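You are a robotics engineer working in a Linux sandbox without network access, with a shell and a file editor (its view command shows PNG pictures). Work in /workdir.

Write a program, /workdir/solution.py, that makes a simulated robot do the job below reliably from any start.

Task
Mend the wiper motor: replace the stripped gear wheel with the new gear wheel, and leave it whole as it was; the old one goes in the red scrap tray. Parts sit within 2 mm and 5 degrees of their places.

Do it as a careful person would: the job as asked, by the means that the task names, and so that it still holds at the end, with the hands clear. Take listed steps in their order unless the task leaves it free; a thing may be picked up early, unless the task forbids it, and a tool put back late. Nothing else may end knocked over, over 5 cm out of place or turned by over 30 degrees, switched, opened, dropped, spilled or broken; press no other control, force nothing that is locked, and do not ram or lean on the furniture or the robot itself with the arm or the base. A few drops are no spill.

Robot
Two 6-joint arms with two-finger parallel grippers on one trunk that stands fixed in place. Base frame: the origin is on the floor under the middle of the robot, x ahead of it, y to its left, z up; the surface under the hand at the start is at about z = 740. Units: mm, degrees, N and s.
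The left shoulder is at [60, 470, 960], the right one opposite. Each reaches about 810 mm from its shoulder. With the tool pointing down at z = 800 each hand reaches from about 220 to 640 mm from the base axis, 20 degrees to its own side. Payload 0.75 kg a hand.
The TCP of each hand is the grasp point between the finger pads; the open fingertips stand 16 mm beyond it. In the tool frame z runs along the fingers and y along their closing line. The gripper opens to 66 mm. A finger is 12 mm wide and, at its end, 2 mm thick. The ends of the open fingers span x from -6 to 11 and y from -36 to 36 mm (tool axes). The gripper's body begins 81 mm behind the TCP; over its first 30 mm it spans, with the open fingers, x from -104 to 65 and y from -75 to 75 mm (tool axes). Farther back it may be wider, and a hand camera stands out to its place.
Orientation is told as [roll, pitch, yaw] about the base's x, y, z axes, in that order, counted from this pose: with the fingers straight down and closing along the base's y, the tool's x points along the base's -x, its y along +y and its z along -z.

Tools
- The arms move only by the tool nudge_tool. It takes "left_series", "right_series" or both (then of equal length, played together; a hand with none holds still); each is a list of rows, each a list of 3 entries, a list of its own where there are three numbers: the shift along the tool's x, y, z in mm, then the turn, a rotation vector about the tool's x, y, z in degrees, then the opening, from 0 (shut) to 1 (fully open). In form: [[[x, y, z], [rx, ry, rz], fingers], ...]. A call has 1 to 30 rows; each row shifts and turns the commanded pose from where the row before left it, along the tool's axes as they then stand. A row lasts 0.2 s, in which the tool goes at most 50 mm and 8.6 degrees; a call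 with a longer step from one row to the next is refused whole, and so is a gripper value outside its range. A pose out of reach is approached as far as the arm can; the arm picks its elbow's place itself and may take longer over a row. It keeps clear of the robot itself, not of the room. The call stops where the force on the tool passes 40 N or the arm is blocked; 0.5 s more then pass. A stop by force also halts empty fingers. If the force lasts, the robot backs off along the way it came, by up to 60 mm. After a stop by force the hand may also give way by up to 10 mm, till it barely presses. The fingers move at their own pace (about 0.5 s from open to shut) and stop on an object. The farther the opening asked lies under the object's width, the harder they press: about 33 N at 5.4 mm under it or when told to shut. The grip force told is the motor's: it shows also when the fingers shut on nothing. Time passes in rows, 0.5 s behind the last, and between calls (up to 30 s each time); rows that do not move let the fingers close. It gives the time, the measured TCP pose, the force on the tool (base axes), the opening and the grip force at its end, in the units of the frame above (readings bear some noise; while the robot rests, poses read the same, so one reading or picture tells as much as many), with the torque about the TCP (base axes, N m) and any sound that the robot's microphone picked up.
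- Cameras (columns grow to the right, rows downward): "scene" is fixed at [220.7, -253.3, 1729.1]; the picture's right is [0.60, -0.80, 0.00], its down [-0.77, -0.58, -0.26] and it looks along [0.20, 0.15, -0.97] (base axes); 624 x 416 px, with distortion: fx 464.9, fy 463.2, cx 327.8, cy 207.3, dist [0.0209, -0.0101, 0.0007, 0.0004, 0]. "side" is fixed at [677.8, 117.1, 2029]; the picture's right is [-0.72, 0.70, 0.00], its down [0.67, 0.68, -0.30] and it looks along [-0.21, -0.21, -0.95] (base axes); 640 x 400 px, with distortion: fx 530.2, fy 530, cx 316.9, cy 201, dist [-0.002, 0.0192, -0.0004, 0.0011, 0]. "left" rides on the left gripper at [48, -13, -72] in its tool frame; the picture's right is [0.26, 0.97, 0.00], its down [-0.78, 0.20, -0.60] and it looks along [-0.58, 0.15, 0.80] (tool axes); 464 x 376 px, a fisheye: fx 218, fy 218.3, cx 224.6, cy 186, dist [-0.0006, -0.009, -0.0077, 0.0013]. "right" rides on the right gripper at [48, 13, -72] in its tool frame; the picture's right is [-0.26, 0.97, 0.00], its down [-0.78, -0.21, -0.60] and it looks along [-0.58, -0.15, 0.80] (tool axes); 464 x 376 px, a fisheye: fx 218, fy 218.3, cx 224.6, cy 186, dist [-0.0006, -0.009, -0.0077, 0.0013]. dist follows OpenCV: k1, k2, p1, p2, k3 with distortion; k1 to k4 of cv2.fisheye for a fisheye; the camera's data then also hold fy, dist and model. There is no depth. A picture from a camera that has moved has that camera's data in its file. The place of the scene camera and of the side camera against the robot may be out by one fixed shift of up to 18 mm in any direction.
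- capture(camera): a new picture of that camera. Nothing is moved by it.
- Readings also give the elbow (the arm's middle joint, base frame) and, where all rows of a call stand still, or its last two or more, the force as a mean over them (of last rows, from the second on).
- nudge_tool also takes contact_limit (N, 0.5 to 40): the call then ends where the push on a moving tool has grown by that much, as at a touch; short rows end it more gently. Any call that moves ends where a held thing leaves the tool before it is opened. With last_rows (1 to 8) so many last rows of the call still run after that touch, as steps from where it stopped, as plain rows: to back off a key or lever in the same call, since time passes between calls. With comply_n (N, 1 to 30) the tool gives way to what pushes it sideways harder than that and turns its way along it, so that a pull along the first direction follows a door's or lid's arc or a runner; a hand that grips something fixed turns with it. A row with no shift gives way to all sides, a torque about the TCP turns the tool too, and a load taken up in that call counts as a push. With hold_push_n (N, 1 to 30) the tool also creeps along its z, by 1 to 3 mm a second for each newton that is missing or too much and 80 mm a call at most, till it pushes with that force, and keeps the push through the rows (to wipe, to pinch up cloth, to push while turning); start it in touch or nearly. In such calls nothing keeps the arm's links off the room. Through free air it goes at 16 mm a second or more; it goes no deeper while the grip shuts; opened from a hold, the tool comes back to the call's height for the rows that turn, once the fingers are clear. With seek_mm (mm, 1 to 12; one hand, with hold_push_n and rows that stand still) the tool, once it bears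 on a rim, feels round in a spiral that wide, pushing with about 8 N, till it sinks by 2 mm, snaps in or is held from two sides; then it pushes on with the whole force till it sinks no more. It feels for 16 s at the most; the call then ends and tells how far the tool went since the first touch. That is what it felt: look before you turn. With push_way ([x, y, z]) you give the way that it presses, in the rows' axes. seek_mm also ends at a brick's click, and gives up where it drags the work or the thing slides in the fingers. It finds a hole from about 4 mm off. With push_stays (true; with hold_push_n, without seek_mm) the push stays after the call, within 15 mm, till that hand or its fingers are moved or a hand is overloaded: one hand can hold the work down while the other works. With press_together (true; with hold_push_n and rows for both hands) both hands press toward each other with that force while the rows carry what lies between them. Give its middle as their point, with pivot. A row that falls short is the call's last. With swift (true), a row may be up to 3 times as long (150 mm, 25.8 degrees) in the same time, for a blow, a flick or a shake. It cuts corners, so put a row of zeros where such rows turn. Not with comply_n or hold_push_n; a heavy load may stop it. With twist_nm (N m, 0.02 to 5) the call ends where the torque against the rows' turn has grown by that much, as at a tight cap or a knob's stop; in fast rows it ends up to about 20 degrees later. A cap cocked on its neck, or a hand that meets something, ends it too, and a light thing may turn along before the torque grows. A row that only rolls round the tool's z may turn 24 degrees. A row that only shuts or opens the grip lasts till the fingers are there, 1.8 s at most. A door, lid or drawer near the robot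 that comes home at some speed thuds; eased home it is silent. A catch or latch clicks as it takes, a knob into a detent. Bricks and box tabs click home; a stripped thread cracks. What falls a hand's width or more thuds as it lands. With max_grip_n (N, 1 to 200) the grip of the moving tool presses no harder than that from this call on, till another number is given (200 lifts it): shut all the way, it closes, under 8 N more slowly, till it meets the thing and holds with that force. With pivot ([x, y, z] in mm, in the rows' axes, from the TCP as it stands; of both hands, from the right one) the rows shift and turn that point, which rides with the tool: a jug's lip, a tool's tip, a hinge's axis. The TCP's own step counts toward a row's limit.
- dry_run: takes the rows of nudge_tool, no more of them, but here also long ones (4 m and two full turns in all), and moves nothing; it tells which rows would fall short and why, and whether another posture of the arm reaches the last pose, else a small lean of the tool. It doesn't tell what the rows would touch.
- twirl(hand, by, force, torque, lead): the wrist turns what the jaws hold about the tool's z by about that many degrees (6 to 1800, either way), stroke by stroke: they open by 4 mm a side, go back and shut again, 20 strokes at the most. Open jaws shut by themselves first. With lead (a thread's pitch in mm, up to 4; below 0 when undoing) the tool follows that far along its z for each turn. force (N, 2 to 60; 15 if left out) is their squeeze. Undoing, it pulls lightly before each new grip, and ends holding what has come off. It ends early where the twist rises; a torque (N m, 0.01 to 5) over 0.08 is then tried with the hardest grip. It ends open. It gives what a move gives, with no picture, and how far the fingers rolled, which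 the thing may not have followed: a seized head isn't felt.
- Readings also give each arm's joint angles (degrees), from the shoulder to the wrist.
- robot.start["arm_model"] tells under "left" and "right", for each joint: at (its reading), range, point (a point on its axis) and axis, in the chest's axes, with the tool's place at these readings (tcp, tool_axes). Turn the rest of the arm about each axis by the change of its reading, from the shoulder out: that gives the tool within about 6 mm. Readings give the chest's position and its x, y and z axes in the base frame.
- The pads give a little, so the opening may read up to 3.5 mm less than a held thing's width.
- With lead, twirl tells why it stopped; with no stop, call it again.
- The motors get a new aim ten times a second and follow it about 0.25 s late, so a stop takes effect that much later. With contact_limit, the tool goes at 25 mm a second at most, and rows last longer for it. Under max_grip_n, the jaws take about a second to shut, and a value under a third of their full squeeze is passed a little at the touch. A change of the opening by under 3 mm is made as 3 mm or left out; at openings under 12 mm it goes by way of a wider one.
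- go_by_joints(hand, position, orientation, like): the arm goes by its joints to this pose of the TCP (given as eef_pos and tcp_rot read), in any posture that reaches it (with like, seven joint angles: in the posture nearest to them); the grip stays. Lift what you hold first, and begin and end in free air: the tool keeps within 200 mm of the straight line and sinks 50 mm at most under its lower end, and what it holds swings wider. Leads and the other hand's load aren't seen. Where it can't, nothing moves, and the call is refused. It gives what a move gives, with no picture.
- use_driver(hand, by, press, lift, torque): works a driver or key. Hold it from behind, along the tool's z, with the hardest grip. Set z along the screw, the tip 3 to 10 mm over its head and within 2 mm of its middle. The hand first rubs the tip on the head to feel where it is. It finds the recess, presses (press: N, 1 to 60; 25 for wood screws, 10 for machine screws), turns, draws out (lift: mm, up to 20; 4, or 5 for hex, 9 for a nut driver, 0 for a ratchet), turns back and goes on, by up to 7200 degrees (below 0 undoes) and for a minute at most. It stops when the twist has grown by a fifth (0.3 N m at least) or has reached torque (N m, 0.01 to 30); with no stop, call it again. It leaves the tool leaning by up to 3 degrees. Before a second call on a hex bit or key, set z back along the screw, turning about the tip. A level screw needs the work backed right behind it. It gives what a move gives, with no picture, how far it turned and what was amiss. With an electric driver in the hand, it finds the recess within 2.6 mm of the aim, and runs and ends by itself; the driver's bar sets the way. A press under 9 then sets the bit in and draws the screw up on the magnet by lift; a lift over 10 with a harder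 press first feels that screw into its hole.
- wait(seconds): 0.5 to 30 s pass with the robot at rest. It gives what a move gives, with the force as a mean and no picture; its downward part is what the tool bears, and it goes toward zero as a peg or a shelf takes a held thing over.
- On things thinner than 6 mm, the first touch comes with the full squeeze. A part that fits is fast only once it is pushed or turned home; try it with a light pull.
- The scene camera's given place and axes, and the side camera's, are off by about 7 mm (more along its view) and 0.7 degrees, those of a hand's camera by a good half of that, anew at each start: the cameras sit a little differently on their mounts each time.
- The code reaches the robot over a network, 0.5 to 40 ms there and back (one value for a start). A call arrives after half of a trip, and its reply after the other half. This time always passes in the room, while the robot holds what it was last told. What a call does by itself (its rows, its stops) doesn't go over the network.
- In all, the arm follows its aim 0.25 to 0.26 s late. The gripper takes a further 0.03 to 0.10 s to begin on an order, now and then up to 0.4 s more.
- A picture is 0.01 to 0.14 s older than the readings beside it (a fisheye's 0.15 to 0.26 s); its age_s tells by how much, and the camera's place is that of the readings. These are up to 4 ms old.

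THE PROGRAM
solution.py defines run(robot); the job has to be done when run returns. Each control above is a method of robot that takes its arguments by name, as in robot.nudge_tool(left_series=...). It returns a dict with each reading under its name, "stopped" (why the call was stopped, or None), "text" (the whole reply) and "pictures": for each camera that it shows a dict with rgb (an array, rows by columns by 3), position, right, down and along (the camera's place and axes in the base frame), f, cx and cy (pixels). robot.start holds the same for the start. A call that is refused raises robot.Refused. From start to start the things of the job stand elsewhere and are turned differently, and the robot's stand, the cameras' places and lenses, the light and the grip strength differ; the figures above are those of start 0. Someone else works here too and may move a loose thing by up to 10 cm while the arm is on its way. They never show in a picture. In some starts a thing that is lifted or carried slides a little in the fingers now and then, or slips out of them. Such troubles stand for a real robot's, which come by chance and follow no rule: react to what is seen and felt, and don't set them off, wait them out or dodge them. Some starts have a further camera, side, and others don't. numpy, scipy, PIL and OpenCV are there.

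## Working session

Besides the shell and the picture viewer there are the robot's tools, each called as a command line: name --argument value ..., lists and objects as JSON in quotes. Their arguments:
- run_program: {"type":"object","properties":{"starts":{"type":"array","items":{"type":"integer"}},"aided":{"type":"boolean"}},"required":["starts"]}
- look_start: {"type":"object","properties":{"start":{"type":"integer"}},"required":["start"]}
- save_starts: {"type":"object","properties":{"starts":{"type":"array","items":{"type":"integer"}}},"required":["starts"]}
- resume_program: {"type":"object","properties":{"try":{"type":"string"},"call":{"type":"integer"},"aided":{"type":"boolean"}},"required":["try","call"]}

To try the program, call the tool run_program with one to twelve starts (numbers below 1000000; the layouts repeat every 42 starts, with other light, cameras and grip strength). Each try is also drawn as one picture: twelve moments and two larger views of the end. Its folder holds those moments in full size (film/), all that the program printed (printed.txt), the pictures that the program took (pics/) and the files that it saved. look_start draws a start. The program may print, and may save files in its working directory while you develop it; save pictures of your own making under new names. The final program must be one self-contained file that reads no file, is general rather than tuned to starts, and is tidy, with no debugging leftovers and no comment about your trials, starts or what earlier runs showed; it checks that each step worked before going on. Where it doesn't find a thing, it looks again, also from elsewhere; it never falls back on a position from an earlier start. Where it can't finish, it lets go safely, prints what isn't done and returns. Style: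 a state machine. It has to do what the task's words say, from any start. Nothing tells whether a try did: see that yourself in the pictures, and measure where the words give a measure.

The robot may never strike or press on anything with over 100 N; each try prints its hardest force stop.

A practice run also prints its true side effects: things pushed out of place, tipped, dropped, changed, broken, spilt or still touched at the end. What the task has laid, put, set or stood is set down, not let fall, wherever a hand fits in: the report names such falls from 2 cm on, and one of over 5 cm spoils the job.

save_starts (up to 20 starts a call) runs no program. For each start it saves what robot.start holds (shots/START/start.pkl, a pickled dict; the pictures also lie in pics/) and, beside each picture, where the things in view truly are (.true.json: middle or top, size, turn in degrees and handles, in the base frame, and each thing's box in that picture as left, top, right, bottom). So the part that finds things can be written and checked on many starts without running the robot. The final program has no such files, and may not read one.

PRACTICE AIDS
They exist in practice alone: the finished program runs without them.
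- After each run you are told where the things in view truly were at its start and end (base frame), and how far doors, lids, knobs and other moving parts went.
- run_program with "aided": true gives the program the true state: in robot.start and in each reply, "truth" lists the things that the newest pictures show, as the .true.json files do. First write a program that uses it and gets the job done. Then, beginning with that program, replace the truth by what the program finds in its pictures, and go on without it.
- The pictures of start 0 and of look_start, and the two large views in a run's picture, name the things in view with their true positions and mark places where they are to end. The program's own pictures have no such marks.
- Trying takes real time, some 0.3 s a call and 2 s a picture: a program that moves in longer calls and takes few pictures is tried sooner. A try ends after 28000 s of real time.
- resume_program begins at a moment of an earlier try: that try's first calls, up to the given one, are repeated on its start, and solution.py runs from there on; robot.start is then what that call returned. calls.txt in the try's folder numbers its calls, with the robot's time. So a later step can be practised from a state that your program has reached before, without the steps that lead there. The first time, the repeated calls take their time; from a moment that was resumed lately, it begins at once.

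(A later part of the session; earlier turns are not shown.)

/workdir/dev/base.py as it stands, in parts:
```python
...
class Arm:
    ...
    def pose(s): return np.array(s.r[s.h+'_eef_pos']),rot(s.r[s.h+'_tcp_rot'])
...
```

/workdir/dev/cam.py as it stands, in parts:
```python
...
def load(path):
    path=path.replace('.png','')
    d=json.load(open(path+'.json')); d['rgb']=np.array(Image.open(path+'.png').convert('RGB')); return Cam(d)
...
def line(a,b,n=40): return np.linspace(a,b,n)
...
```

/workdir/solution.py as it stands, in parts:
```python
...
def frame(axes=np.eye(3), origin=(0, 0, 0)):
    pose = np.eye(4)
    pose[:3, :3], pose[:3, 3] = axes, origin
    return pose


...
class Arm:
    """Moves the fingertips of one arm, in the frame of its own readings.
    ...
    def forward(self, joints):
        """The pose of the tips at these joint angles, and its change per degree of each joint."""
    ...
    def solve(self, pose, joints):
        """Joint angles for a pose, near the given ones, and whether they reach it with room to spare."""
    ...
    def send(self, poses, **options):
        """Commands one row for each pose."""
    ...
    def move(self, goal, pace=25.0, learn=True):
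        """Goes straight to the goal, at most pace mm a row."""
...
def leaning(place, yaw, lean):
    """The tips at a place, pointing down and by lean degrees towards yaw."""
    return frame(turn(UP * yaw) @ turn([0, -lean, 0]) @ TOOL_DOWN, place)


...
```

View /tmp/a.png

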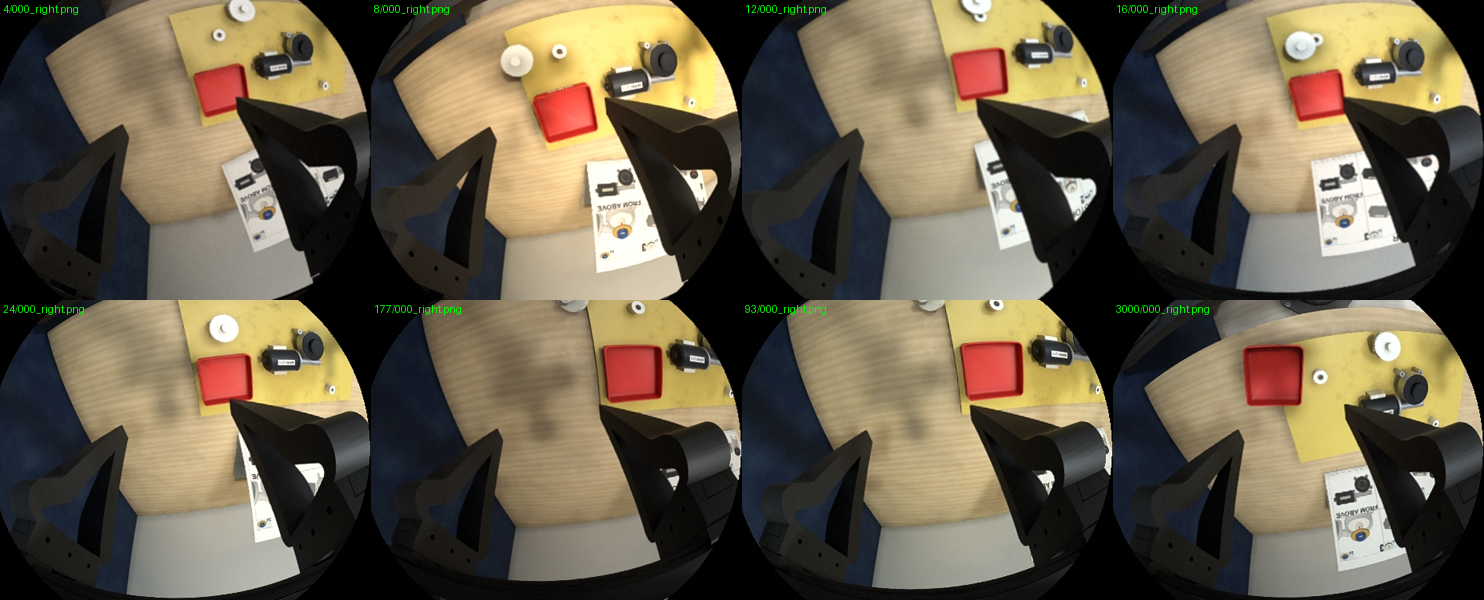

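run_program --starts '[0]' --aided true

```text
start 0: the program ran to its end; ended at 162 s after 124 calls; force stops 0; side effects: none; picture: runs/008_start0/film.png
truly, at the start (base frame, mm): new gear wheel middle [321.0, -183.0, 779.0], turned -94.0 degrees; gear case cover middle [427.0, -41.0, 805.0], turned -90.0 degrees; scrap top [507.0, -265.0, 756.0], turned -90.0 degrees; red scrap tray middle [507.0, -265.0, 767.0], turned -90.0 degrees; wiper motor middle [442.0, -87.0, 778.0], turned -90.0 degrees; yellow work board middle [452.0, -60.0, 761.0], turned -90.0 degrees
truly, at the end (base frame, mm): new gear wheel middle [332.0, -169.0, 779.0], turned -96.0 degrees; contact disc middle [355.0, -83.0, 758.0], turned -91.0 degrees; gear case cover middle [401.0, 76.0, 762.0], turned -82.0 degrees; stripped gear wheel middle [443.0, -30.0, 783.0], turned -97.0 degrees; scrap top [515.0, -257.0, 756.0], turned -92.0 degrees; red scrap tray middle [515.0, -257.0, 767.0], turned -92.0 degrees; wiper motor middle [456.0, -77.0, 778.0], turned -93.0 degrees; wiper motor leaflet middle [751.0, -102.0, 873.0], turned -93.0 degrees; yellow work board middle [467.0, -50.0, 761.0], turned -92.0 degrees
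stopped: stopped in row 7 (right hand): the held thing left the tool; the commanded pose is now the measured one
cannot go on: Failed the stripped gear wheel is not to be found
not done
appr:cov park:cov appr:con park:con appr:str reco:str give:str looks 54
```

```bash
cd /workdir && cat > dev/tr.sh <<'EOF'
#!/bin/sh
# tr.sh run from to [all]
f=$(ls -d /workdir/runs/$1*)/trace.txt
if [ -n "$4" ]; then cat $f; else grep -v '^        miss' $f; fi | sed 's/  */ /g; s/\[ /[/g; s/ \]/]/g; s/\. / /g; s/\.\]/]/g' | awk -v a=$2 -v b=$3 '/^[0-9]+ c/{n=$1} n>=a && n<=b' | cut -c1-${W:-330}
EOF
chmod +x dev/tr.sh; dev/tr.sh 008 0 20
```

```text
== make_room None t 0
== find_motor None t 4.0
0 c4 find_motor tip [-105.3 -130.2 951.1] err [-0 0 -0.4 -2.4 -2.3 -2.5] lm 0.75 mot [0 0 0 0 0 0] F [-0.9 0.1 0.4] g 65.9 [] wip[442, -87, 778]/1
1 c6 find_motor tip [-114.6 -198.9 951.6] err [-0.3 -0.3 -0.3 -2.3 -2.1 0.1] lm 0.79 mot [-0.1 0.1 0 0.2 0 -0.2] F [-2.5 -1.6 -0.5] g 65.9 [] wip[442, -87, 778]/1
2 c8 find_motor tip [-68.1 -92.3 920.1] err [0.2 -0 -1 -2.5 -2 0.7] lm 0.77 mot [-0.1 0.2 0 0.2 -0 -0.2] F [-1.9 -2.6 0.2] g 65.9 [] wip[442, -87, 778]/1
== find_things None t 12.0
3 c10 find_things tip [-102.8 -137.6 851] err [-1.5 0.7 -0.6 -2.2 -1.3 1.7] lm 0.76 mot [-0.1 0.2 0 0.1 -0.2 -0.1] F [0.6 0 1.1] g 65.9 [] wip[442, -87, 778]/1
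 new gear wheel True [('new', 0.03), ('new', 0.23), ('new', 0.04), ('new', 0.0), ('new', 0.05), ('new', 0.02), ('new', 0.21), ('new', 0.21), ('new', 0.32), ('new', 0.3), ('new', 0.21), ('new', 0.11), ('new', 0.11), ('new', 0.12)] (array([-107.8, -143.7, 794.4]), array([-1.3, -2.5]))
4 c12 find_things tip [77.5 -247.1 858.2] err [-1.6 0.7 0.9 -2.7 -0.8 1.7] lm 0.86 mot [-0.2 0.3 0 0.1 -0.2 -0.2] F [-1.3 -0.7 -0.1] g 65.9 [] wip[442, -87, 778]/1
 scrap tray True [('scr', 0.85), ('scr', 0.07), ('scr', 0.06), ('scr', 0.07), ('scr', 0.41), ('scr', 0.45), ('scr', 0.06), ('scr', 0.09), ('scr', 0.08)] (array([79.1, -224.5, 765.6]), array([-1.7, 1]))
== plan None t 18.4
== approach cover t 18.4
5 c15 approach tip [0.4 -0.4 824.7] err [-0.3 0.6 -1.9 -2.3 -1.8 1.3] lm 0.93 mot [-0.2 0.4 0 0.1 -0.1 -0] F [-1.9 -1.5 -0.7] g 55.0 [] gea[427, -41, 805]/1 wip[442, -87, 778]/1
== grasp cover t 23.6
6 c17 grasp tip [0.2 1 812.5] err [-0.1 0.5 -2.2 -2.3 -1.8 1.4] lm 0.94 mot [-0.2 0.5 0 0.1 -0 -0] F [0.6 1.4 1.1] g 55.0 [] gea[427, -41, 805]/1 wip[442, -87, 778]/1
7 c19 grasp tip [-1.1 -1 806.3] err [-0.3 -0 -3.2 -2.2 -1.8 1.4] lm 0.95 mot [-0.1 0.5 0 0.1 0.1 -0] F [-3.7 -3.9 -0.1] g 55.0 [] gea[427, -41, 805]/1 wip[442, -87, 778]/1
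8 c21 grasp tip [0.7 0.2 807.7] err [0.1 0.6 -2.1 -2.2 -1.8 1.4] lm 0.94 mot [-0.2 0.4 0 0.1 0.2 -0] F [-1.7 -1.5 -0.7] g 55.0 [] gea[427, -41, 805]/1 wip[442, -87, 778]/1
9 c23 grasp tip [0.3 0.3 807.6] err [-0.1 0.3 -2.1 -2.3 -1.8 1.4] lm 0.94 mot [-0 0.3 0 0.1 0.2 -0] F [-0.5 -0.7 2.9] g 36.5 cov foot [0 0 12.3] ax [-0.3 0] hold [0.1 -0 -0.3] [-14.4 -0] [('cov', 0.93)] gea[427, -41, 805]/1 wip[442, -87, 778]/1
== lift cover t 30.2
 REPLY 24 nudge_tool time: 32.9 | left_eef_pos: [251.6, 331.4, 1049.2] | left_tcp_rot: [-0.5, 0.0, -0.3] | left_contact_force: [-1.5, 0.3, 1.0] | left_wrist_torque: [-0.03, 0.0, 0.0] | left_finger_gap: 65.9 | left_finger_force: 0.0 | left_joint angles: [35.5, -23.4, 0.0, 115.3, 0.5, 87.8, 35.1] | left_elbow: [8.0, 507.0, 1259.0]
10 c25 lift tip [-0.6 -1.2 812.6] err [-0.4 0.4 -2.1 -2.3 -1.5 1.2] lm 0.95 mot [-0.2 0.2 0 -0 0.2 0] F [3 3.6 -0.2] g 36.5 cov foot [-0.7 -1.1 17.4] ax [0.5 0.2] hold [-0.2 -0 -0.4] [-14.4 -0.1] [('cov', 0.92)] gea[427, -43, 810]/1 wip[442, -87, 778]/1
11 c27 lift tip [1.1 -2 815] err [0.2 0.1 -1.3 -2.4 -1.8 1.3] lm 0.92 mot [-0.3 0.1 0 -0 0.2 0] F [2.5 2.3 0.7] g 36.5 cov foot [1.3 -1.7 19.9] ax [-0.2 0.9] hold [-0.4 0.1 -0.4] [-14.8 -0] [('cov', 0.98)] gea[428, -43, 812]/0 wip[442, -87, 778]/1
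12 c29 lift tip [-2 -1 815.1] err [-0.8 0.2 -2 -2.4 -1.6 1.3] lm 0.93 mot [-0.3 0.1 0 -0 0.3 0.1] F [1.8 2.6 0.5] g 36.5 cov foot [-1.9 -0.6 20] ax [0.4 0.4] hold [-0.4 -0 -0.5] [-15 0] [('cov', 0.95)] gea[426, -42, 812]/1 wip[442, -87, 778]/1
13 c31 lift tip [0.5 -1.1 817.8] err [-0.2 0.3 -2 -2.2 -1.7 1.3] lm 0.92 mot [-0.4 0 0.1 -0.1 0.3 0.1] F [0.5 1.2 -0.4] g 36.5 cov foot [0.7 -0.6 22.8] ax [0 0.1] hold [-0.4 0 -0.5] [-15.2 0.1] [('cov', 0.98)] gea[428, -43, 815]/1 wip[442, -87, 778]/1
== park cover t 38.9
14 c34 park tip [-43.5 102.9 837.6] err [1.3 -0.1 -3.3 -2.1 -2.3 0.7] lm 0.83 mot [-0.4 0 0.1 -0.1 0.3 0.1] F [-1.2 -3.2 0.3] g 36.5 cov foot [-43 103.5 40.8] ax [-1.6 0] hold [-0.1 0 -0.2] [-14.3 0.1] [('cov', 1.0)] gea[384, 62, 835]/1 wip[442, -87, 778]/1
15 c36 park tip [-44.5 105.4 769] err [1.4 -0.5 -3.7 -1.8 -2 1] lm 0.80 mot [-0.4 0 0.1 -0.1 0.3 0.1] F [-0.8 -2.3 0.1] g 36.5 cov foot [-43.8 105.4 -27.7] ax [0 0.8] hold [-0.3 0.1 -0.2] [-14.5 0.2] [('cov', 0.93)] gea[382, 64, 766]/0 wip[442, -87, 778]/1
16 c38 park tip [-44.3 106.3 765.3] err [1.5 0.1 -3.3 -1.8 -2.2 1.2] lm 0.73 mot [-0.4 0 0.1 -0.1 0.3 0.1] F [-1.9 -5.3 0.6] g 36.5 cov foot [-43.4 106.2 -31.5] ax [-0.9 0.3] hold [-0.1 0.1 -0.2] [-14.3 0.1] [('cov', 1.0)] gea[382, 65, 763]/0 wip[442, -87, 778]/1
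== let_go cover t 48.4
== check cover t 52.3
17 c42 check tip [-44.4 106.9 831.8] err [0.6 -0.8 -3.4 -2.3 -2.3 0.9] lm 0.85 mot [-0.4 0 0.1 -0.1 0.3 0.1] F [-0.1 0.6 0.3] g 55.4 [] gea[382, 65, 762]/0 wip[442, -87, 778]/1
 cover True [('cov', 1.0)] (array([-45.1, 105.7, 760.9]), array([-0.1, 0.3]))
== plan cover t 54.0
== approach contact disc t 54.0
18 c45 approach tip [-1 3.2 831] err [0.3 1.6 -1.5 -2 -2 1.4] lm 0.88 mot [-0.3 -0 0.1 -0 0.3 0.1] F [-1.8 -2.1 0.7] g 43.5 [] con[427, -42, 801]/1 wip[442, -87, 778]/1
== grasp contact disc t 57.9
19 c47 grasp tip [-0 -2.4 822] err [0.5 0.5 -2.2 -2.1 -1.9 1.5] lm 0.90 mot [-0.3 -0 0.1 -0 0.3 0.1] F [-2.3 -4.6 -0.1] g 43.5 [] con[427, -42, 801]/1 wip[442, -87, 778]/1
20 c49 grasp tip [-0.6 1.1 807.2] err [-0.2 0.4 -1.9 -2.2 -1.8 1.5] lm 0.89 mot [-0.3 -0.1 0.1 0 0.3 0.1] F [0.1 -1.3 0.7] g 43.5 [] con[427, -42, 801]/1 wip[442, -87, 778]/1
```

```bash
cd /workdir && dev/tr.sh 008 38 54
```

```text
38 c90 lift tip [-0.6 0.1 801.7] err [-0 0.7 -1.3 -2.2 -1.8 1.9] lm 0.88 mot [-0.3 -0.1 0.1 -0.1 0.6 0] F [-0.5 -1.1 -6.7] g 16.8 str foot [-7.3 -4 -16.6] ax [2.6 1.1] hold [3.2 0.6 -9.3] [-19.5 -7] [('str', 0.36), ('str', 0.61)] str[427, -41, 784]/1 wip[442, -87, 778]/1
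39 c92 lift tip [0.1 0.3 802] err [-0.4 0.7 -1.3 -2.1 -1.9 1.7] lm 0.87 mot [0.2 0 0.1 0 0.6 -0.2] F [-1.4 -1.6 -5.3] g 17.0 str foot [-6.6 -4.1 -16.5] ax [1.5 1.2] hold [3.2 0.6 -9.3] [-19.9 -7.3] [('str', 0.66)] str[428, -40, 784]/1 wip[442, -87, 778]/1
40 c94 lift tip [0.6 0.4 802.5] err [-0.4 0.2 -1.1 -2.1 -1.9 1.7] lm 0.88 mot [0.6 0.2 0.1 0.1 0.7 -0.4] F [-5.4 -3.1 -0.5] g 17.0 str foot [-6.7 -4 -16] ax [1.6 1.1] hold [3.4 0.6 -9.4] [-20 -7.7] [('str', 0.62)] str[428, -40, 785]/1 wip[442, -87, 778]/1
41 c96 lift tip [1.4 0.8 802.9] err [0.1 0.5 -1.7 -2.1 -1.9 1.9] lm 0.87 mot [1 0.3 0.2 0 0.7 -0.3] F [-4.3 -3 -3.8] g 17.2 str foot [-6.3 -3.8 -15.8] ax [1 0.8] hold [3.7 0.7 -9.4] [-19.9 -7.8] [('str', 0.62)] str[428, -40, 785]/1 wip[442, -86, 779]/1
42 c98 lift tip [1.1 0.4 806.5] err [-1 0.1 -2.3 -2 -2.4 1.6] lm 0.80 mot [1 0.4 0.2 0.4 1 -0.5] F [-6.5 -7.6 -2.7] g 17.4 str foot [-6.8 -5 -12.8] ax [0.3 1.3] hold [4.5 0.8 -9.2] [-19.9 -7.9] [('str', 0.72)] str[429, -40, 789]/2 wip[443, -86, 780]/3
43 c100 lift tip [1.7 0.4 810] err [-3.2 -1.3 -3.5 -2 -2.8 1.5] lm 0.67 mot [1.1 0.4 0.2 0.6 1.1 -0.7] F [-6.3 -6 -2.3] g 17.4 str foot [-8.8 -4.5 -11.4] ax [2.9 0.4] hold [5.7 1.2 -7.3] [-20.9 -10.3] [('str', 0.2), ('str', 0.78)] str[430, -39, 793]/5 wip[443, -86, 781]/6
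44 c102 lift tip [8.5 3.5 816.5] err [-3.2 -1.3 -3.5 -2 -2.8 1.5] lm 0.40 mot [1.1 0.4 0.2 0.6 1.1 -0.7] F [-5.5 -7.3 -3.2] g 17.8 str foot [-6.2 -1.5 -6.8] ax [5.6 -0.6] hold [8.2 2.1 -6.5] [-22.8 -15.1] [('str', 0.1), ('str', 0.65)] str[436, -35, 799]/8 wip[447, -83, 783]/9
45 c104 lift tip [1.6 -0.8 821.1] err [-10 -5 -0 -1.8 -3 1.8] lm 0.54 mot [1.2 0.5 0.2 0.4 1.2 -0.6] F [-5.4 -4.9 -7.8] g 18.3 str foot [-13.5 -5.7 -3.8] ax [5.3 -1] hold [8.8 2.6 -5.9] [-23.9 -19.8] [('str', 0.37), ('str', 0.71)] str[436, -35, 799]/8 wip[447, -83, 783]/9
46 c106 lift tip [0.9 -0.2 823.1] err [-16.8 -8.4 2 -2 -2.8 2.3] lm 0.56 mot [1.2 0.5 0.2 0.4 1.2 -0.5] F [-8 -8.3 -1.6] g 18.3 str foot [-14.8 -6.3 -3.4] ax [4.9 -0.2] hold [9.9 3.2 -5.4] [-24.4 -23.2] [('str', 0.38), ('str', 0.72)] str[443, -31, 799]/9 wip[453, -79, 783]/9
 REPLY 107 nudge_tool time: 134.6 | left_eef_pos: [252.1, 331.4, 1048.1] | left_tcp_rot: [-0.4, 0.2, -0.2] | left_contact_force: [0.3, -0.6, 1.1] | left_wrist_torque: [0.03, 0.04, 0.0] | left_finger_gap: 65.9 | left_finger_force: 0.1 | left_joint angles: [35.5, -23.2, 0.0, 115.3, 0.4, 87.8, 35.2] | left_elbow: [8.9, 507.1, 1259.
== recover stripped gear wheel t 134.6
== check stripped gear wheel t 139.2
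47 c112 check tip [-4.8 -8.5 870.4] err [-13.7 -10.6 -2.1 -2.3 -1.8 3] lm 0.91 mot [0.7 0.4 0.2 0.3 1.1 -0.6] F [-3.3 -2.4 0.4] g 35.9 [] str[443, -30, 783]/1 wip[456, -77, 778]/1
 stripped gear wheel False [('str', 0.46)] (array([-9.6, -6.4, 817.2]), array([6.3, -1.2]))
 stripped gear wheel False [] (array([-9.6, -6.4, 817.2]), array([6.3, -1.2]))
48 c114 check tip [-102.7 -133 962.1] err [-9.5 -13 6.9 -2.1 -3.1 2.9] lm 0.74 mot [0.5 0.3 0.2 0.4 1 -0.7] F [-0.8 -1.7 0.2] g 35.9 [] str[443, -30, 783]/1 wip[456, -77, 778]/1
49 c116 check tip [-130.2 40.2 938.3] err [-12.2 -13.1 -1.7 -2 -2.2 1.6] lm 0.87 mot [0.5 0.3 0.2 0.4 0.9 -0.7] F [-3.1 -6.9 -2.4] g 35.9 [] str[443, -30, 783]/1 wip[456, -77, 778]/1
50 c118 check tip [-106.6 -290.2 956.5] err [-12.2 -13.1 -1.7 -2 -2.2 1.6] lm 0.40 mot [0.5 0.3 0.2 0.4 0.9 -0.7] F [-1.4 -0.9 0.6] g 35.9 [] wip[456, -77, 778]/1
51 c120 check tip [44.3 -227.2 954] err [-6.4 -9.7 1.4 -2.9 -0.9 2.5] lm 0.69 mot [0.3 0.2 0.2 0.3 0.8 -0.7] F [-2.6 -2.5 -0.3] g 35.9 [] str[443, -30, 783]/1 wip[456, -77, 778]/1
52 c122 check tip [8.9 -38.6 944.6] err [-11.3 -8.8 -0.2 -2.7 -1.8 1.9] lm 0.88 mot [0.3 0.3 0.2 0.3 0.7 -0.7] F [0.9 0.2 0.1] g 35.9 [] str[443, -30, 783]/1 wip[456, -77, 778]/1
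53 c124 check tip [123.3 -149.3 920.4] err [-8.5 -5.4 0.3 -2.8 -1.4 2.4] lm 0.86 mot [0.1 0.3 0.2 0.3 0.6 -0.9] F [-5.8 -3.5 -2.5] g 35.9 [] str[443, -30, 783]/1 wip[456, -77, 778]/1
== give_up stripped gear wheel t 161.5
```

```bash
cd /workdir && dev/tr.sh 008 4 37 all | grep -E 'miss|==' | cut -c1-150
```

```text
== plan None t 18.4
== approach cover t 18.4
 miss [-0.6 0 -2.2 -0.2 -0.1 0.4] p 25.0 up [0.11, 0.46, 0.56, 0.51, -0.0, 0.23] dn [-0.1, -1.67, -0.52, -0.19, -0.23, -0.17]
== grasp cover t 23.6
 miss [0.3 1 -0.4 -0.1 -0.1 0.1] p 4 up [0.11, 0.34, 0.56, 0.62, -0.0, 0.23] dn [-0.16, -1.67, -0.33, -0.19, -0.29, -0.26]
 miss [-0.5 -0.4 -0.2 -0.1 0.2 -0.2] p 4 up [0.11, 0.31, 0.61, 0.61, -0.0, 0.23] dn [-0.16, -1.67, -0.33, -0.19, -0.46, -0.26]
 miss [0.5 -0.4 -1.4 -0.2 0.2 -0.1] p 4 up [0.11, 0.12, 0.61, 0.61, -0.22, 0.23] dn [-0.16, -1.67, -0.11, -0.19, -0.46, -0.26]
== lift cover t 30.2
 miss [-0.3 -1.4 -6 -0.4 0.1 0.1] p 2 up [0.11, 0.12, 0.61, 0.69, -0.01, 0.23] dn [-0.15, -1.97, -0.25, -0.19, -0.46, -0.26]
 miss [0.5 -1.7 -4 -0.6 -0.1 -0.1] p 2 up [0.09, 0.12, 0.61, 0.69, 0.08, 0.02] dn [-0.15, -2.19, -0.3, 0.19, -0.46, -0.26]
 miss [-0.7 -0.6 -2.5 -0.2 0.1 0.2] p 2 up [0.09, 0.12, 0.51, 0.7, 0.08, 0.02] dn [-0.16, -2.29, -0.3, 0.19, -0.39, -0.17]
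 miss [0.1 -0.9 -0.2 -0.2 0.1 0.1] p 2 up [0.09, 0.12, 0.51, 0.7, 0.08, 0.02] dn [-0.11, -2.3, -0.3, 0.19, -0.51, -0.17]
== park cover t 38.9
 miss [0.1 -0.2 -0.5 -0 -0 -0] p 12 up [0.09, 0.12, 0.51, 0.7, 0.12, 0.0] dn [-0.11, -2.31, -0.33, 0.2, -0.51, -0.17]
 miss [-0.3 -2.5 0.1 -0.3 -0 0] p 25.0 up [0.12, 0.38, 0.51, 0.7, 0.18, 0.0] dn [-0.11, -2.31, -0.73, 0.29, -0.51, -0.17]
 miss [-0 0 -3.6 -0.4 0.1 0] p 12 up [0.12, -0.02, 0.51, 0.79, 0.18, 0.0] dn [-0.11, -2.31, -0.33, 0.29, -0.74, -0.21]
 miss [0.5 -0.1 0.5 -0 -0 0] p 2 up [0.12, -0.02, 0.51, 0.79, 0.18, 0.0] dn [-0.11, -2.31, -0.33, 0.29, -0.74, -0.21]
== let_go cover t 48.4
 miss [-1.1 -1.9 -8.5 -0.6 0.3 -0.1] p 4 up [0.12, -0.02, 0.51, 0.79, 0.26, 0.0] dn [-0.11, -2.71, -0.39, 0.29, -0.74, -0.21]
== check cover t 52.3
 miss [1.2 1.2 3.3 0.3 -0.2 -0.1] p 25.0 up [0.12, -0.02, 0.51, 0.79, 0.16, -0.08] dn [-0.11, -2.69, -0.09, 0.29, -0.74, -0.21]
== plan cover t 54.0
== approach contact disc t 54.0
 miss [-0.7 1 3.2 0.3 -0.3 0.2] p 25.0 up [0.12, -0.02, 0.31, 0.8, 0.16, -0.08] dn [-0.19, -2.39, -0.09, 0.29, -0.56, -0.15]
== grasp contact disc t 57.9
 miss [-0.3 -0.8 2.7 0.1 0 -0.4] p 10 up [0.12, 0.26, 0.13, 0.8, 0.16, -0.32] dn [-0.17, -2.39, -0.09, 0.28, -0.59, -0.15]
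 miss [0.2 1.4 2.1 0.2 -0 0] p 4 up [0.09, 0.29, 0.31, 0.8, 0.16, -0.32] dn [-0.17, -2.39, -0.09, 0.28, -0.71, -0.15]
 miss [0.3 1.1 0.8 0.1 -0.2 -0.1] p 4 up [0.09, 0.29, 0.38, 0.8, 0.16, -0.32] dn [-0.24, -2.39, -0.09, 0.28, -0.66, -0.35]
 miss [-0.7 -0.3 1 -0.3 0.2 0.1] p 4 up [0.09, 0.29, 0.38, 0.83, -0.19, -0.32] dn [-0.26, -2.39, -0.09, 0.28, -0.66, -0.34]
 miss [-0.4 -0.2 -0.2 -0.2 0.2 0] p 4 up [0.09, 0.25, 0.38, 0.83, -0.19, -0.32] dn [-0.27, -2.39, -0.09, 0.28, -0.83, -0.34]
== lift contact disc t 68.2
 miss [0.3 0.9 0.3 0.2 -0.2 -0] p 2 up [0.09, 0.25, 0.38, 0.86, -0.03, -0.32] dn [-0.31, -2.38, -0.11, 0.28, -0.83, -0.4]
 miss [0.8 -0.8 0.8 -0.1 -0.2 0.2] p 2 up [0.09, 0.25, 0.38, 0.86, -0.02, -0.32] dn [-0.26, -2.31, -0.15, 0.28, -0.83, -0.4]
== park contact disc t 73.5
 miss [0.7 0.3 -0.8 0 -0.1 -0.1] p 12 up [0.09, 0.25, 0.38, 0.86, 0.05, -0.32] dn [-0.26, -2.4, -0.09, 0.28, -0.83, -0.4]
 miss [1.3 1.8 5.8 0.5 -0.7 0.2] p 25.0 up [0.03, 0.25, 0.41, 0.86, 0.05, -0.33] dn [-0.26, -2.0, -0.09, 0.43, -0.75, -0.4]
 miss [1.3 -1.1 0.7 -0 -0.2 -0.4] p 12 up [0.03, 0.34, 0.35, 1.09, 0.05, -0.33] dn [-0.19, -2.0, -0.09, 0.43, -0.72, -0.73]
 miss [1 0.6 2 0.3 -0.4 0] p 2 up [0.03, 0.34, 0.35, 1.09, 0.05, -0.33] dn [-0.19, -2.0, -0.09, 0.43, -0.72, -0.73]
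 miss [0.5 -0.4 2 -0 -0.3 -0.1] p 2 up [0.03, 0.34, 0.35, 1.09, 0.05, -0.33] dn [-0.19, -2.0, -0.09, 0.43, -0.72, -0.73]
 miss [1.7 0.6 4 0 -0.4 -0.5] p 2 up [0.03, 0.34, 0.35, 1.09, 0.05, -0.33] dn [-0.19, -2.0, -0.09, 0.43, -0.72, -0.73]
 miss [4 3.8 6.4 0.7 -1 -0.1] p 2 up [0.03, 0.34, 0.35, 1.09, 0.05, -0.33] dn [-0.19, -2.0, -0.09, 0.43, -0.72, -0.73]
 miss [0.4 -0.5 0 -0.2 -0.1 -0] p 25.0 up [0.03, 0.34, 0.35, 1.09, 0.05, -0.33] dn [-0.19, -2.0, -0.09, 0.43, -0.72, -0.73]
== let_go contact disc t 90.2
 miss [0.9 -0.3 0 0 -0.3 -0.1] p 4 up [0.03, 0.34, 0.35, 1.09, 0.21, -0.58] dn [-0.19, -1.98, -0.14, 0.67, -0.72, -0.73]
== check contact disc t 94.1
 miss [-1.1 0.2 1.1 0.1 0 0.1] p 25.0 up [-0.02, 0.34, 0.35, 1.09, 0.21, -0.58] dn [-0.19, -1.84, -0.24, 0.67, -0.72, -0.64]
== plan contact disc t 95.8
== approach stripped gear wheel t 95.8
 miss [-3.2 0 -0.6 -0.5 0.4 0.1] p 25.0 up [-0.02, 0.33, 0.35, 1.09, -0.14, -0.74] dn [-0.35, -1.84, -0.23, 0.67, -0.72, -0.64]
== grasp stripped gear wheel t 99.9
 miss [1.4 1.9 0.9 0.3 0 -0.1] p 4 up [-0.02, 0.2, 0.7, 0.93, -0.14, -0.74] dn [-0.31, -1.84, -0.23, 0.67, -0.81, -0.62]
 miss [-0.1 0.3 0.5 0.2 -0.2 0.3] p 4 up [-0.02, 0.28, 0.57, 0.93, -0.14, -0.74] dn [-0.31, -1.84, -0.23, 0.62, -0.64, -0.62]
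== lift stripped gear wheel t 105.6
 miss [-4.9 -1.6 -12.2 -0.7 1 -0.4] p 2 up [-0.16, 0.28, 0.32, 0.93, -0.14, -1.1] dn [-0.31, -2.24, -0.23, 0.54, -0.5, -0.62]
```

```bash
cd /workdir && head -c 900 runs/008_start0/calls.txt; grep -m2 -A1 'REPLY' runs/008_start0/trace.txt | cut -c600-900; cat > dev/exp2.py <<'EOF'
import pickle
def run(robot):
    L=Arm(robot,'left'); L.move(frame(L.pose[:3,:3],[250,330,1030]))
    A=Arm(robot,'right'); D=[]
    def nat(p,lean=15):
        a=np.array(p)-A.shoulder; return leaning(p,np.degrees(np.arctan2(a[1],a[0])),lean)
    def rec(tag): D.append((tag,A.reply['time'],A.solve(A.command,A.joints)[0],A.joints.copy(),np.array(A.reply['right_joint angles'])[A.JOINTS],A.force))
    def goq(q,n=1,hold=0):
        q0=A.solve(A.command,A.joints)[0]
        A.send([A.forward(q0+(q-q0)*(i+1)/n)[0] for i in range(n)]+[A.forward(q)[0]]*hold)
    def Q(p,lean=15): return A.solve(nat(p,lean),A.joints)[0]
    def loop(q,tag):
        goq(q,10,3)
        for s in (1,-1):
            goq(q-s*np.array([1,3,2,2,2,2]),4,3); goq(q,8,6); rec(tag+('+' if s>0 else '-'))
    A.move(nat([427,-41,900])); q=Q([427,-41,900])
    loop(q,'ref0')
    rng=np.random.default_rng(0)
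    for k in range(3):
        for i in range(4): goq(q+rng.uniform(-1,1,6)*[10,0,0,15,0,40]+[0,-10,15,0,0,0],8)
        loop(q,'refbig')
    for k in range(2):
        for i in range(4):
            A.send([A.forward(q+rng.uniform(-1,1,6)*0.1)[0] for j in range(30)])
        loop(q,'refsmall')
    for s in (1,-1):
        goq(q-s*np.array([1,3,2,2,2,2]),4,6); goq(q+s*np.array([.5,1,1,1,1,1]),1); rec('step')
        for i in range(6): goq(q+s*np.array([.5,1,1,1,1,1]),1); rec('step')
    goq(q,4,4)
    amp=np.array([.6,2,1.2,1.2,1,1])
    for v in list(np.arange(0,1,.1))+list(np.arange(1,-1,-.1))+list(np.arange(-1,.6,.1)): goq(q+v*amp,1,2); rec('stair')
    for p,l in (([427,9,850],15),([427,-41,850],15),([330,-180,850],15),([240,-300,850],15),([500,-260,870],15),([350,60,850],20),([300,-170,960],0),([427,-41,850],30)):
        loop(Q(p,l),'post')
    loop(q,'refend')
    pickle.dump(D,open('D.pkl','wb'))
EOF
cat src/[1-6]0_*.py dev/exp2.py > solution.py
```

```text
1 4.0 s nudge_tool
2 7.1 s nudge_tool
3 7.1 s capture
4 7.2 s capture
5 9.5 s nudge_tool
6 9.6 s capture
7 12.0 s nudge_tool
8 12.0 s capture
9 14.3 s nudge_tool
10 14.3 s capture
11 18.4 s nudge_tool
12 18.4 s capture
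13 19.9 s nudge_tool
14 23.6 s nudge_tool
15 23.6 s capture
16 25.6 s nudge_tool
17 25.6 s capture
18 27.4 s nudge_tool
19 27.4 s capture
20 28.8 s nudge_tool
21 28.8 s capture
22 30.2 s nudge_tool
23 30.2 s capture
24 32.9 s nudge_tool
25 32.9 s capture
26 35.2 s nudge_tool
27 35.2 s capture
28 37.0 s nudge_tool
29 37.0 s capture
30 38.9 s nudge_tool
31 38.9 s capture
32 41.2 s nudge_tool
33 43.5 s nudge_tool
34 43.5 s capture
35 46.3 s nudge_tool
36 46.3 s capture
37 48.4 s nudge_tool
38 48.4 s capture
39 49.8 s nudge_tool
40 52.3 s nudge_tool
41 54.0 s nudge_tool
42 54.0 s capture
43 55.4 s nudge_tool
44 57.9 s nudge_tool
45 57.9 s capture
46 59.7 s nudge_tool
47 59.7 s -1.9] | right_elbow: [220.0, -292.0, 1150.8] | right joints allow a turn about the tool's z of: [170.0, -170.0] | chest position: [-0.1, 0.0, 960.0] | chest axes: [[1.0, 0.0, 0.0], [0.0, 1.0, 0.0], [0.0, 0.0, 1.0]] | heard: pop


2.7, 24.1] | right_elbow: [196.0, -272.0, 1150.1] | right joints allow a turn about the tool's z of: [150.0, -200.0] | chest position: [-0.1, 0.0, 960.0] | chest axes: [[1.0, 0.0, 0.0], [0.0, 1.0, 0.0], [0.0, 0.0, 1.0]] | stopped in row 7 (right hand): the held thing left the tool; the commanded pose
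```

run_program --starts '[0,1,2]' --aided true

```text
start 0: the program ran to its end; ended at 360 s after 160 calls; force stops 0; side effects: none; picture: runs/009_start0/film.png
truly, at the start (base frame, mm): new gear wheel middle [321.0, -183.0, 779.0], turned -94.0 degrees; gear case cover middle [427.0, -41.0, 805.0], turned -90.0 degrees; scrap top [507.0, -265.0, 756.0], turned -90.0 degrees; red scrap tray middle [507.0, -265.0, 767.0], turned -90.0 degrees; wiper motor middle [442.0, -87.0, 778.0], turned -90.0 degrees; yellow work board middle [452.0, -60.0, 761.0], turned -90.0 degrees
truly, at the end (base frame, mm): new gear wheel middle [321.0, -183.0, 779.0], turned -94.0 degrees; gear case cover middle [427.0, -41.0, 805.0], turned -90.0 degrees; scrap top [507.0, -265.0, 756.0], turned -90.0 degrees; wiper motor middle [442.0, -87.0, 778.0], turned -90.0 degrees; yellow work board middle [452.0, -60.0, 761.0], turned -90.0 degrees; red scrap tray middle [507.0, -265.0, 767.0], turned -90.0 degrees; wiper motor leaflet middle [751.0, -102.0, 873.0], turned -93.0 degrees

start 1: the program ran to its end; ended at 358 s after 160 calls; force stops 0; side effects: none; picture: runs/009_start1/film.png
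truly, at the start (base frame, mm): new gear wheel middle [336.0, -230.0, 779.0], turned 155.0 degrees; gear case cover middle [377.0, 9.0, 805.0], turned -90.0 degrees; scrap top [457.0, -215.0, 756.0], turned -90.0 degrees; wiper motor middle [392.0, -37.0, 778.0], turned -90.0 degrees; yellow work board middle [402.0, -10.0, 761.0], turned -90.0 degrees; red scrap tray middle [457.0, -215.0, 767.0], turned -90.0 degrees; wiper motor leaflet middle [723.0, 11.0, 873.0], turned -97.0 degrees
truly, at the end (base frame, mm): new gear wheel middle [336.0, -230.0, 779.0], turned 155.0 degrees; gear case cover middle [377.0, 9.0, 805.0], turned -90.0 degrees; scrap top [457.0, -215.0, 756.0], turned -90.0 degrees; wiper motor middle [392.0, -37.0, 778.0], turned -90.0 degrees; yellow work board middle [402.0, -10.0, 761.0], turned -90.0 degrees; red scrap tray middle [457.0, -215.0, 767.0], turned -90.0 degrees; wiper motor leaflet middle [723.0, 11.0, 873.0], turned -97.0 degrees

start 2: the program ran to its end; ended at 361 s after 160 calls; force stops 0; side effects: none; picture: runs/009_start2/film.png
truly, at the start (base frame, mm): new gear wheel middle [330.0, -309.0, 779.0], turned -136.0 degrees; gear case cover middle [427.0, -41.0, 805.0], turned -90.0 degrees; scrap top [507.0, -265.0, 756.0], turned -90.0 degrees; wiper motor middle [442.0, -87.0, 778.0], turned -90.0 degrees; yellow work board middle [452.0, -60.0, 761.0], turned -90.0 degrees; red scrap tray middle [507.0, -265.0, 767.0], turned -90.0 degrees
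truly, at the end (base frame, mm): new gear wheel middle [330.0, -309.0, 779.0], turned -135.0 degrees; gear case cover middle [427.0, -41.0, 805.0], turned -90.0 degrees; scrap top [507.0, -265.0, 756.0], turned -90.0 degrees; wiper motor middle [442.0, -87.0, 778.0], turned -90.0 degrees; yellow work board middle [452.0, -60.0, 761.0], turned -90.0 degrees; red scrap tray middle [507.0, -265.0, 767.0], turned -90.0 degrees; wiper motor leaflet middle [813.0, -63.0, 873.0], turned -80.0 degrees
```

```bash
cd /workdir && cat > /tmp/t2.py <<'EOF'
import pickle,numpy as np
np.set_printoptions(suppress=True,precision=2,linewidth=220,sign=' ',floatmode='fixed')
Ds=[pickle.load(open(f'runs/009_start{s}/D.pkl','rb')) for s in (0,1)]
for rows in zip(*Ds):
    tag=rows[0][0]
    if tag!='stair': print(tag.ljust(10),*[r[2]-r[3] for r in rows], rows[0][3].round().astype(int) if 'post' in tag else '')
import matplotlib; matplotlib.use('Agg'); import matplotlib.pyplot as plt
f,ax=plt.subplots(2,3,figsize=(14,8))
for D in Ds+[pickle.load(open('runs/009_start2/D.pkl','rb'))]:
    S=[r for r in D if r[0]=='stair']; c=np.array([r[2] for r in S]); m=np.array([r[3] for r in S])
    for j in range(6): ax.flat[j].plot(c[:,j]-c[0,j],m[:,j]-c[0,j],'.-'); ax.flat[j].grid(True)
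plt.tight_layout(); plt.savefig('/tmp/a.png',dpi=80)
EOF
python3 /tmp/t2.py
```

```text
ref0+      [ 0.04  0.35 -0.03  0.56  0.29  0.12] [ 0.13  0.34  0.34  0.20  0.13 -0.03] 
ref0-      [-0.24 -2.29 -0.33  0.40 -0.28 -0.47] [-0.19 -1.73 -0.24  0.18 -0.13 -0.33] 
refbig+    [-0.03  0.30  0.08  0.67  0.21 -0.29] [-0.01  0.49  0.14  0.25  0.18 -0.19] 
refbig-    [-0.20 -2.23 -0.23  0.50 -0.44 -0.46] [-0.06 -1.98 -0.31  0.01 -0.31 -0.02] 
refbig+    [ 0.07  0.36 -0.16  0.55  0.30  0.16] [ 0.03  0.56  0.08  0.35  0.16 -0.19] 
refbig-    [-0.28 -2.27 -0.18  0.45 -0.35 -0.23] [-0.20 -1.91 -0.05  0.31 -0.34 -0.50] 
refbig+    [ 0.13  0.42 -0.08  0.42  0.27  0.27] [ 0.10  0.64 -0.13  0.27  0.49  0.10] 
refbig-    [-0.16 -2.13 -0.35  0.34 -0.11 -0.16] [-0.22 -1.76 -0.40  0.25 -0.45 -0.20] 
refsmall+  [-0.01  0.27 -0.00  0.69 -0.26  0.02] [ 0.06  0.37  0.18  0.25 -0.15  0.17] 
refsmall-  [-0.16 -1.87 -0.76  0.34 -0.08 -0.16] [-0.24 -1.53 -0.61  0.30 -0.06 -0.43] 
refsmall+  [ 0.12  0.63 -0.45  0.45  0.52  0.15] [-0.07  0.83 -0.46  0.21  0.53 -0.03] 
refsmall-  [-0.28 -2.27 -0.22  0.44 -0.31 -0.61] [-0.15 -1.97 -0.19  0.08 -0.04 -0.35] 
step       [ 0.25  0.23  0.96  0.47 -0.28  0.26] [-0.13  0.76 -0.16  0.66  0.71 -0.11] 
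step       [ 0.19  0.12  0.83  0.26 -0.34  0.30] [-0.19  0.58 -0.15  0.58  0.59 -0.24] 
step       [ 0.18  0.12  0.77  0.26 -0.28  0.29] [-0.20  0.60 -0.23  0.58  0.64 -0.24] 
step       [ 0.18  0.07  0.83  0.26 -0.39  0.29] [-0.20  0.53 -0.15  0.58  0.53 -0.25] 
step       [ 0.17  0.10  0.71  0.26 -0.29  0.28] [-0.19  0.54 -0.25  0.58  0.62 -0.23] 
step       [ 0.17  0.06  0.75  0.23 -0.40  0.38] [-0.20  0.54 -0.29  0.58  0.66 -0.24] 
step       [ 0.16  0.06  0.71  0.23 -0.36  0.37] [-0.20  0.49 -0.23  0.58  0.55 -0.24] 
step       [-0.27 -1.63 -1.08  0.26  0.14 -0.16] [-0.13 -2.20 -0.25  0.11 -0.32  0.02] 
step       [-0.29 -1.53 -1.17  0.46  0.34 -0.19] [-0.09 -2.14 -0.24  0.12  0.01 -0.04] 
step       [-0.28 -1.53 -1.12  0.45  0.28 -0.18] [-0.09 -2.08 -0.30  0.12  0.11 -0.04] 
step       [-0.28 -1.54 -1.07  0.45  0.24 -0.17] [-0.10 -2.12 -0.18  0.12  0.02 -0.05] 
step       [-0.26 -1.45 -1.18  0.44  0.36 -0.15] [-0.09 -2.06 -0.22  0.11  0.11 -0.05] 
step       [-0.25 -1.45 -1.12  0.44  0.30 -0.14] [-0.09 -2.04 -0.19  0.11  0.06 -0.05] 
step       [-0.27 -1.45 -1.06  0.45  0.24 -0.17] [-0.08 -1.97 -0.27  0.11  0.17 -0.04] 
post+      [ 0.22  0.25  0.11  0.55  0.24  0.51] [ 0.12  0.13  0.73  0.16  0.04  0.47] [52 46 56 -1 62 -1]
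post-      [-0.18 -2.27  0.15  0.43 -0.38 -0.11] [-0.05 -1.96 -0.38 -0.05 -0.16  0.21] [ 53  49  56   0  63   0]
post+      [ 0.12  0.32  0.19  0.43  0.19 -0.08] [ 0.09  0.55  0.06  0.26  0.49  0.17] [ 49  37  72   0  55   0]
post-      [-0.10 -2.17 -0.45  0.20 -0.18  0.04] [-0.19 -2.23  0.01  0.08 -0.28  0.10] [ 50  40  73   0  55   0]
post+      [ 0.10  0.44 -0.08  0.63  0.44 -0.06] [ 0.14  0.54  0.10  0.28  0.76  0.22] [ 47   9 119  -1  36   0]
post-      [-0.22 -1.44 -0.44  0.60  0.18 -0.73] [-0.15 -1.16 -0.38 -0.09 -0.05 -0.14] [ 47  11 119  -1  37   1]
post+      [ 0.31  0.49 -0.13  0.50  1.14 -0.27] [ 0.33  0.82 -0.16 -0.23  0.74  0.61] [ 43 -16 149   0  31   0]
post-      [ 0.12 -0.77 -0.86  0.21  0.63 -0.20] [ 0.48 -0.80 -0.68 -0.47  0.69  0.96] [ 43 -15 150   0  31   0]
post+      [ 0.24  0.41 -0.09 -0.26  0.49  0.49] [-0.03  0.28  0.20 -0.32  0.42  0.34] [25 22 95  0 48 -1]
post-      [ 0.05 -1.63 -0.46 -0.18  0.19  0.26] [ 0.04 -1.51 -0.62 -0.81  0.22  0.55] [ 25  24  95   0  48   0]
post+      [-0.01  0.38  0.03  0.75  0.28 -0.18] [-0.06  0.38  0.13  0.77  0.19  0.02] [61 42 64 -1 53  0]
post-      [-0.24 -2.04 -0.78  0.80 -0.19 -0.62] [-0.05 -1.81 -0.81  0.20  0.02  0.00] [62 45 65 -1 53  1]
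post+      [-0.24  0.55 -0.07  0.73  0.42 -0.35] [ 0.29  1.13 -0.31  0.09  0.78  0.31] [52  7 97 -1 75  0]
post-      [-0.03 -1.21 -1.02  0.31  0.43 -0.04] [ 0.00 -0.83 -0.89  0.00  0.32  0.04] [ 51   9  98   0  75   0]
post+      [-0.08  0.44 -0.07  1.03  0.44 -0.40] [ 0.13  0.67  0.10  0.22  0.54  0.28] [50 29 91 -1 29  0]
post-      [-0.07 -1.99 -0.30  0.34 -0.01 -0.04] [-0.14 -1.68 -0.36  0.21  0.04 -0.19] [ 50  32  91   0  30   0]
refend+    [ 0.01  0.61 -0.29  0.57  0.59  0.08] [ 0.06  0.77 -0.52 -0.01  0.64  0.38] 
refend-    [-0.12 -1.74 -0.81  0.19  0.25  0.04] [-0.17 -1.73 -0.35  0.01  0.28 -0.04] Traceback (most recent call last):
  File "/tmp/t2.py", line 7, in <module>
    import matplotlib; matplotlib.use('Agg'); import matplotlib.pyplot as plt
    ^^^^^^^^^^^^^^^^^
ModuleNotFoundError: No module named 'matplotlib'
```

View /tmp/a.png

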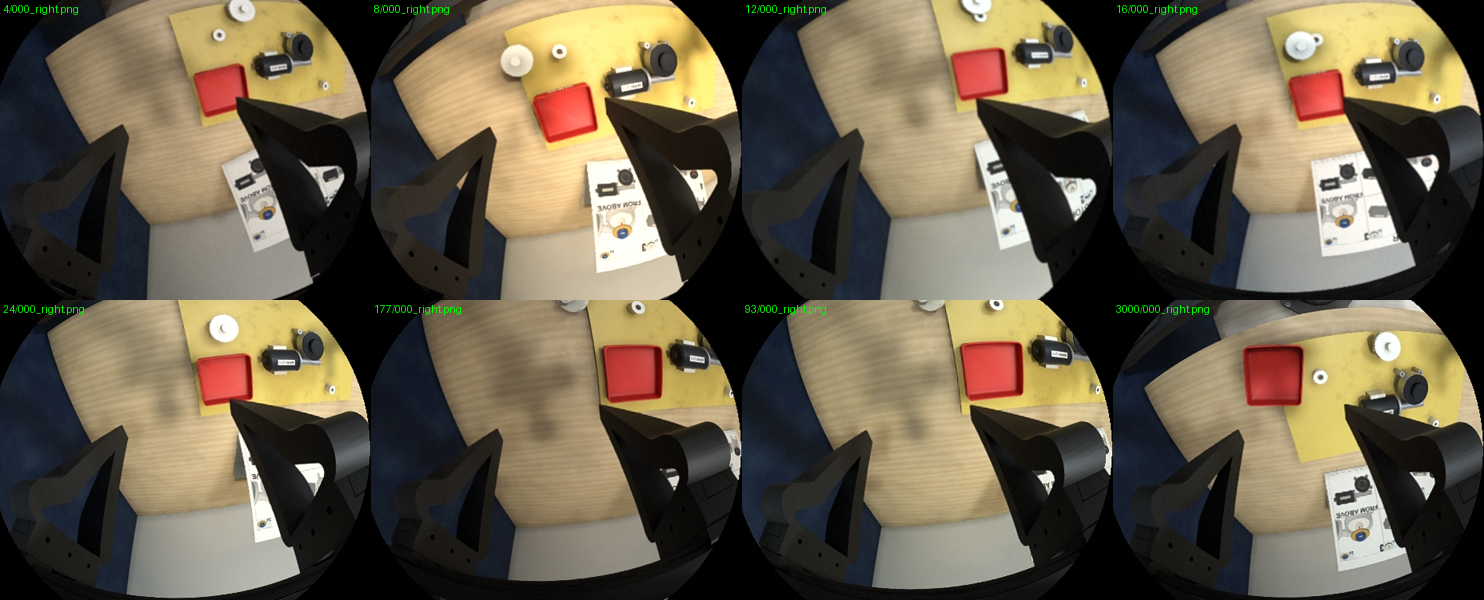

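```bash
cd /workdir && cat > /tmp/t2.py <<'EOF'
import pickle,numpy as np,cv2
np.set_printoptions(suppress=True,precision=2,linewidth=220,sign=' ',floatmode='fixed')
Ds=[pickle.load(open(f'runs/009_start{s}/D.pkl','rb')) for s in (0,1,2)]
for D in Ds:
    S=[r for r in D if 'post' not in r[0]]
    d=np.array([r[3]-r[4] for r in S]); print('pose-raw',d.mean(0),d.std(0))
for r in Ds[0][:26:1]: 
    if r[0]!='step': print(r[0].ljust(10),r[2]-r[4],r[3]-r[4])
im=np.full((900,1500,3),255,np.uint8); amp=np.array([.6,2,1.2,1.2,1,1])*1.3
for D,col in zip(Ds,((255,0,0),(0,150,0),(0,0,255))):
    S=[r for r in D if r[0]=='stair']; c=np.array([r[2] for r in S]); m=np.array([r[3] for r in S]); w=np.array([r[4] for r in S]); 
    for j in range(6):
        o=np.array([250+500*(j%3),225+450*(j//3)]); c0=c[0,j]
        for y,th in ((m,2),(w+(m-w).mean(0),1)):
            p=(o+np.c_[c[:,j]-c0,-(y[:,j]-c0)]/amp[j]*200).astype(np.int32); cv2.polylines(im,[p],False,col,th)
        cv2.line(im,tuple((o+[-200,200]).tolist()),tuple((o+[200,-200]).tolist()),(150,150,150),1); cv2.putText(im,f'j{j} +-{amp[j]:.2f}',tuple((o-200).tolist()),0,.6,0,1)
cv2.imwrite('/tmp/a.png',im)
EOF
python3 /tmp/t2.py
```

```text
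pose-raw [-0.01  0.03 -0.06 -0.00  0.02  0.01] [ 0.03  0.05  0.08  0.05  0.06  0.05]
pose-raw [ 0.03  0.05 -0.08 -0.00  0.03  0.01] [ 0.03  0.04  0.07  0.05  0.06  0.05]
pose-raw [ 0.01 -0.05  0.10  0.01 -0.05  0.01] [ 0.03  0.04  0.06  0.04  0.06  0.05]
ref0+      [ 0.05  0.36 -0.06  0.50  0.24  0.16] [ 0.01  0.01 -0.02 -0.06 -0.05  0.04]
ref0-      [-0.25 -2.34 -0.26  0.40 -0.36 -0.44] [-0.00 -0.05  0.07 -0.00 -0.08  0.03]
refbig+    [-0.05  0.26  0.04  0.70  0.14 -0.24] [-0.02 -0.04 -0.04  0.03 -0.07  0.05]
refbig-    [-0.15 -2.24 -0.26  0.50 -0.46 -0.44] [ 0.05 -0.01 -0.02 -0.00 -0.02  0.02]
refbig+    [ 0.05  0.36 -0.16  0.60  0.34  0.06] [-0.02 -0.00  0.00  0.05  0.04 -0.10]
refbig-    [-0.25 -2.24 -0.26  0.40 -0.36 -0.14] [ 0.03  0.03 -0.08 -0.05 -0.01  0.09]
refbig+    [ 0.05  0.36 -0.06  0.40  0.24  0.26] [-0.08 -0.06  0.02 -0.02 -0.02 -0.01]
refbig-    [-0.15 -2.14 -0.36  0.30 -0.16 -0.14] [ 0.01 -0.00 -0.01 -0.04 -0.04  0.02]
refsmall+  [ 0.05  0.26 -0.16  0.70 -0.16  0.06] [ 0.06 -0.00 -0.16  0.01  0.11  0.04]
refsmall-  [-0.15 -1.74 -0.96  0.30  0.04 -0.14] [ 0.02  0.13 -0.20 -0.04  0.12  0.03]
refsmall+  [ 0.15  0.56 -0.36  0.40  0.44  0.06] [ 0.03 -0.07  0.09 -0.05 -0.08 -0.09]
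refsmall-  [-0.35 -2.24 -0.26  0.40 -0.36 -0.64] [-0.07  0.03 -0.04 -0.04 -0.04 -0.03]
```

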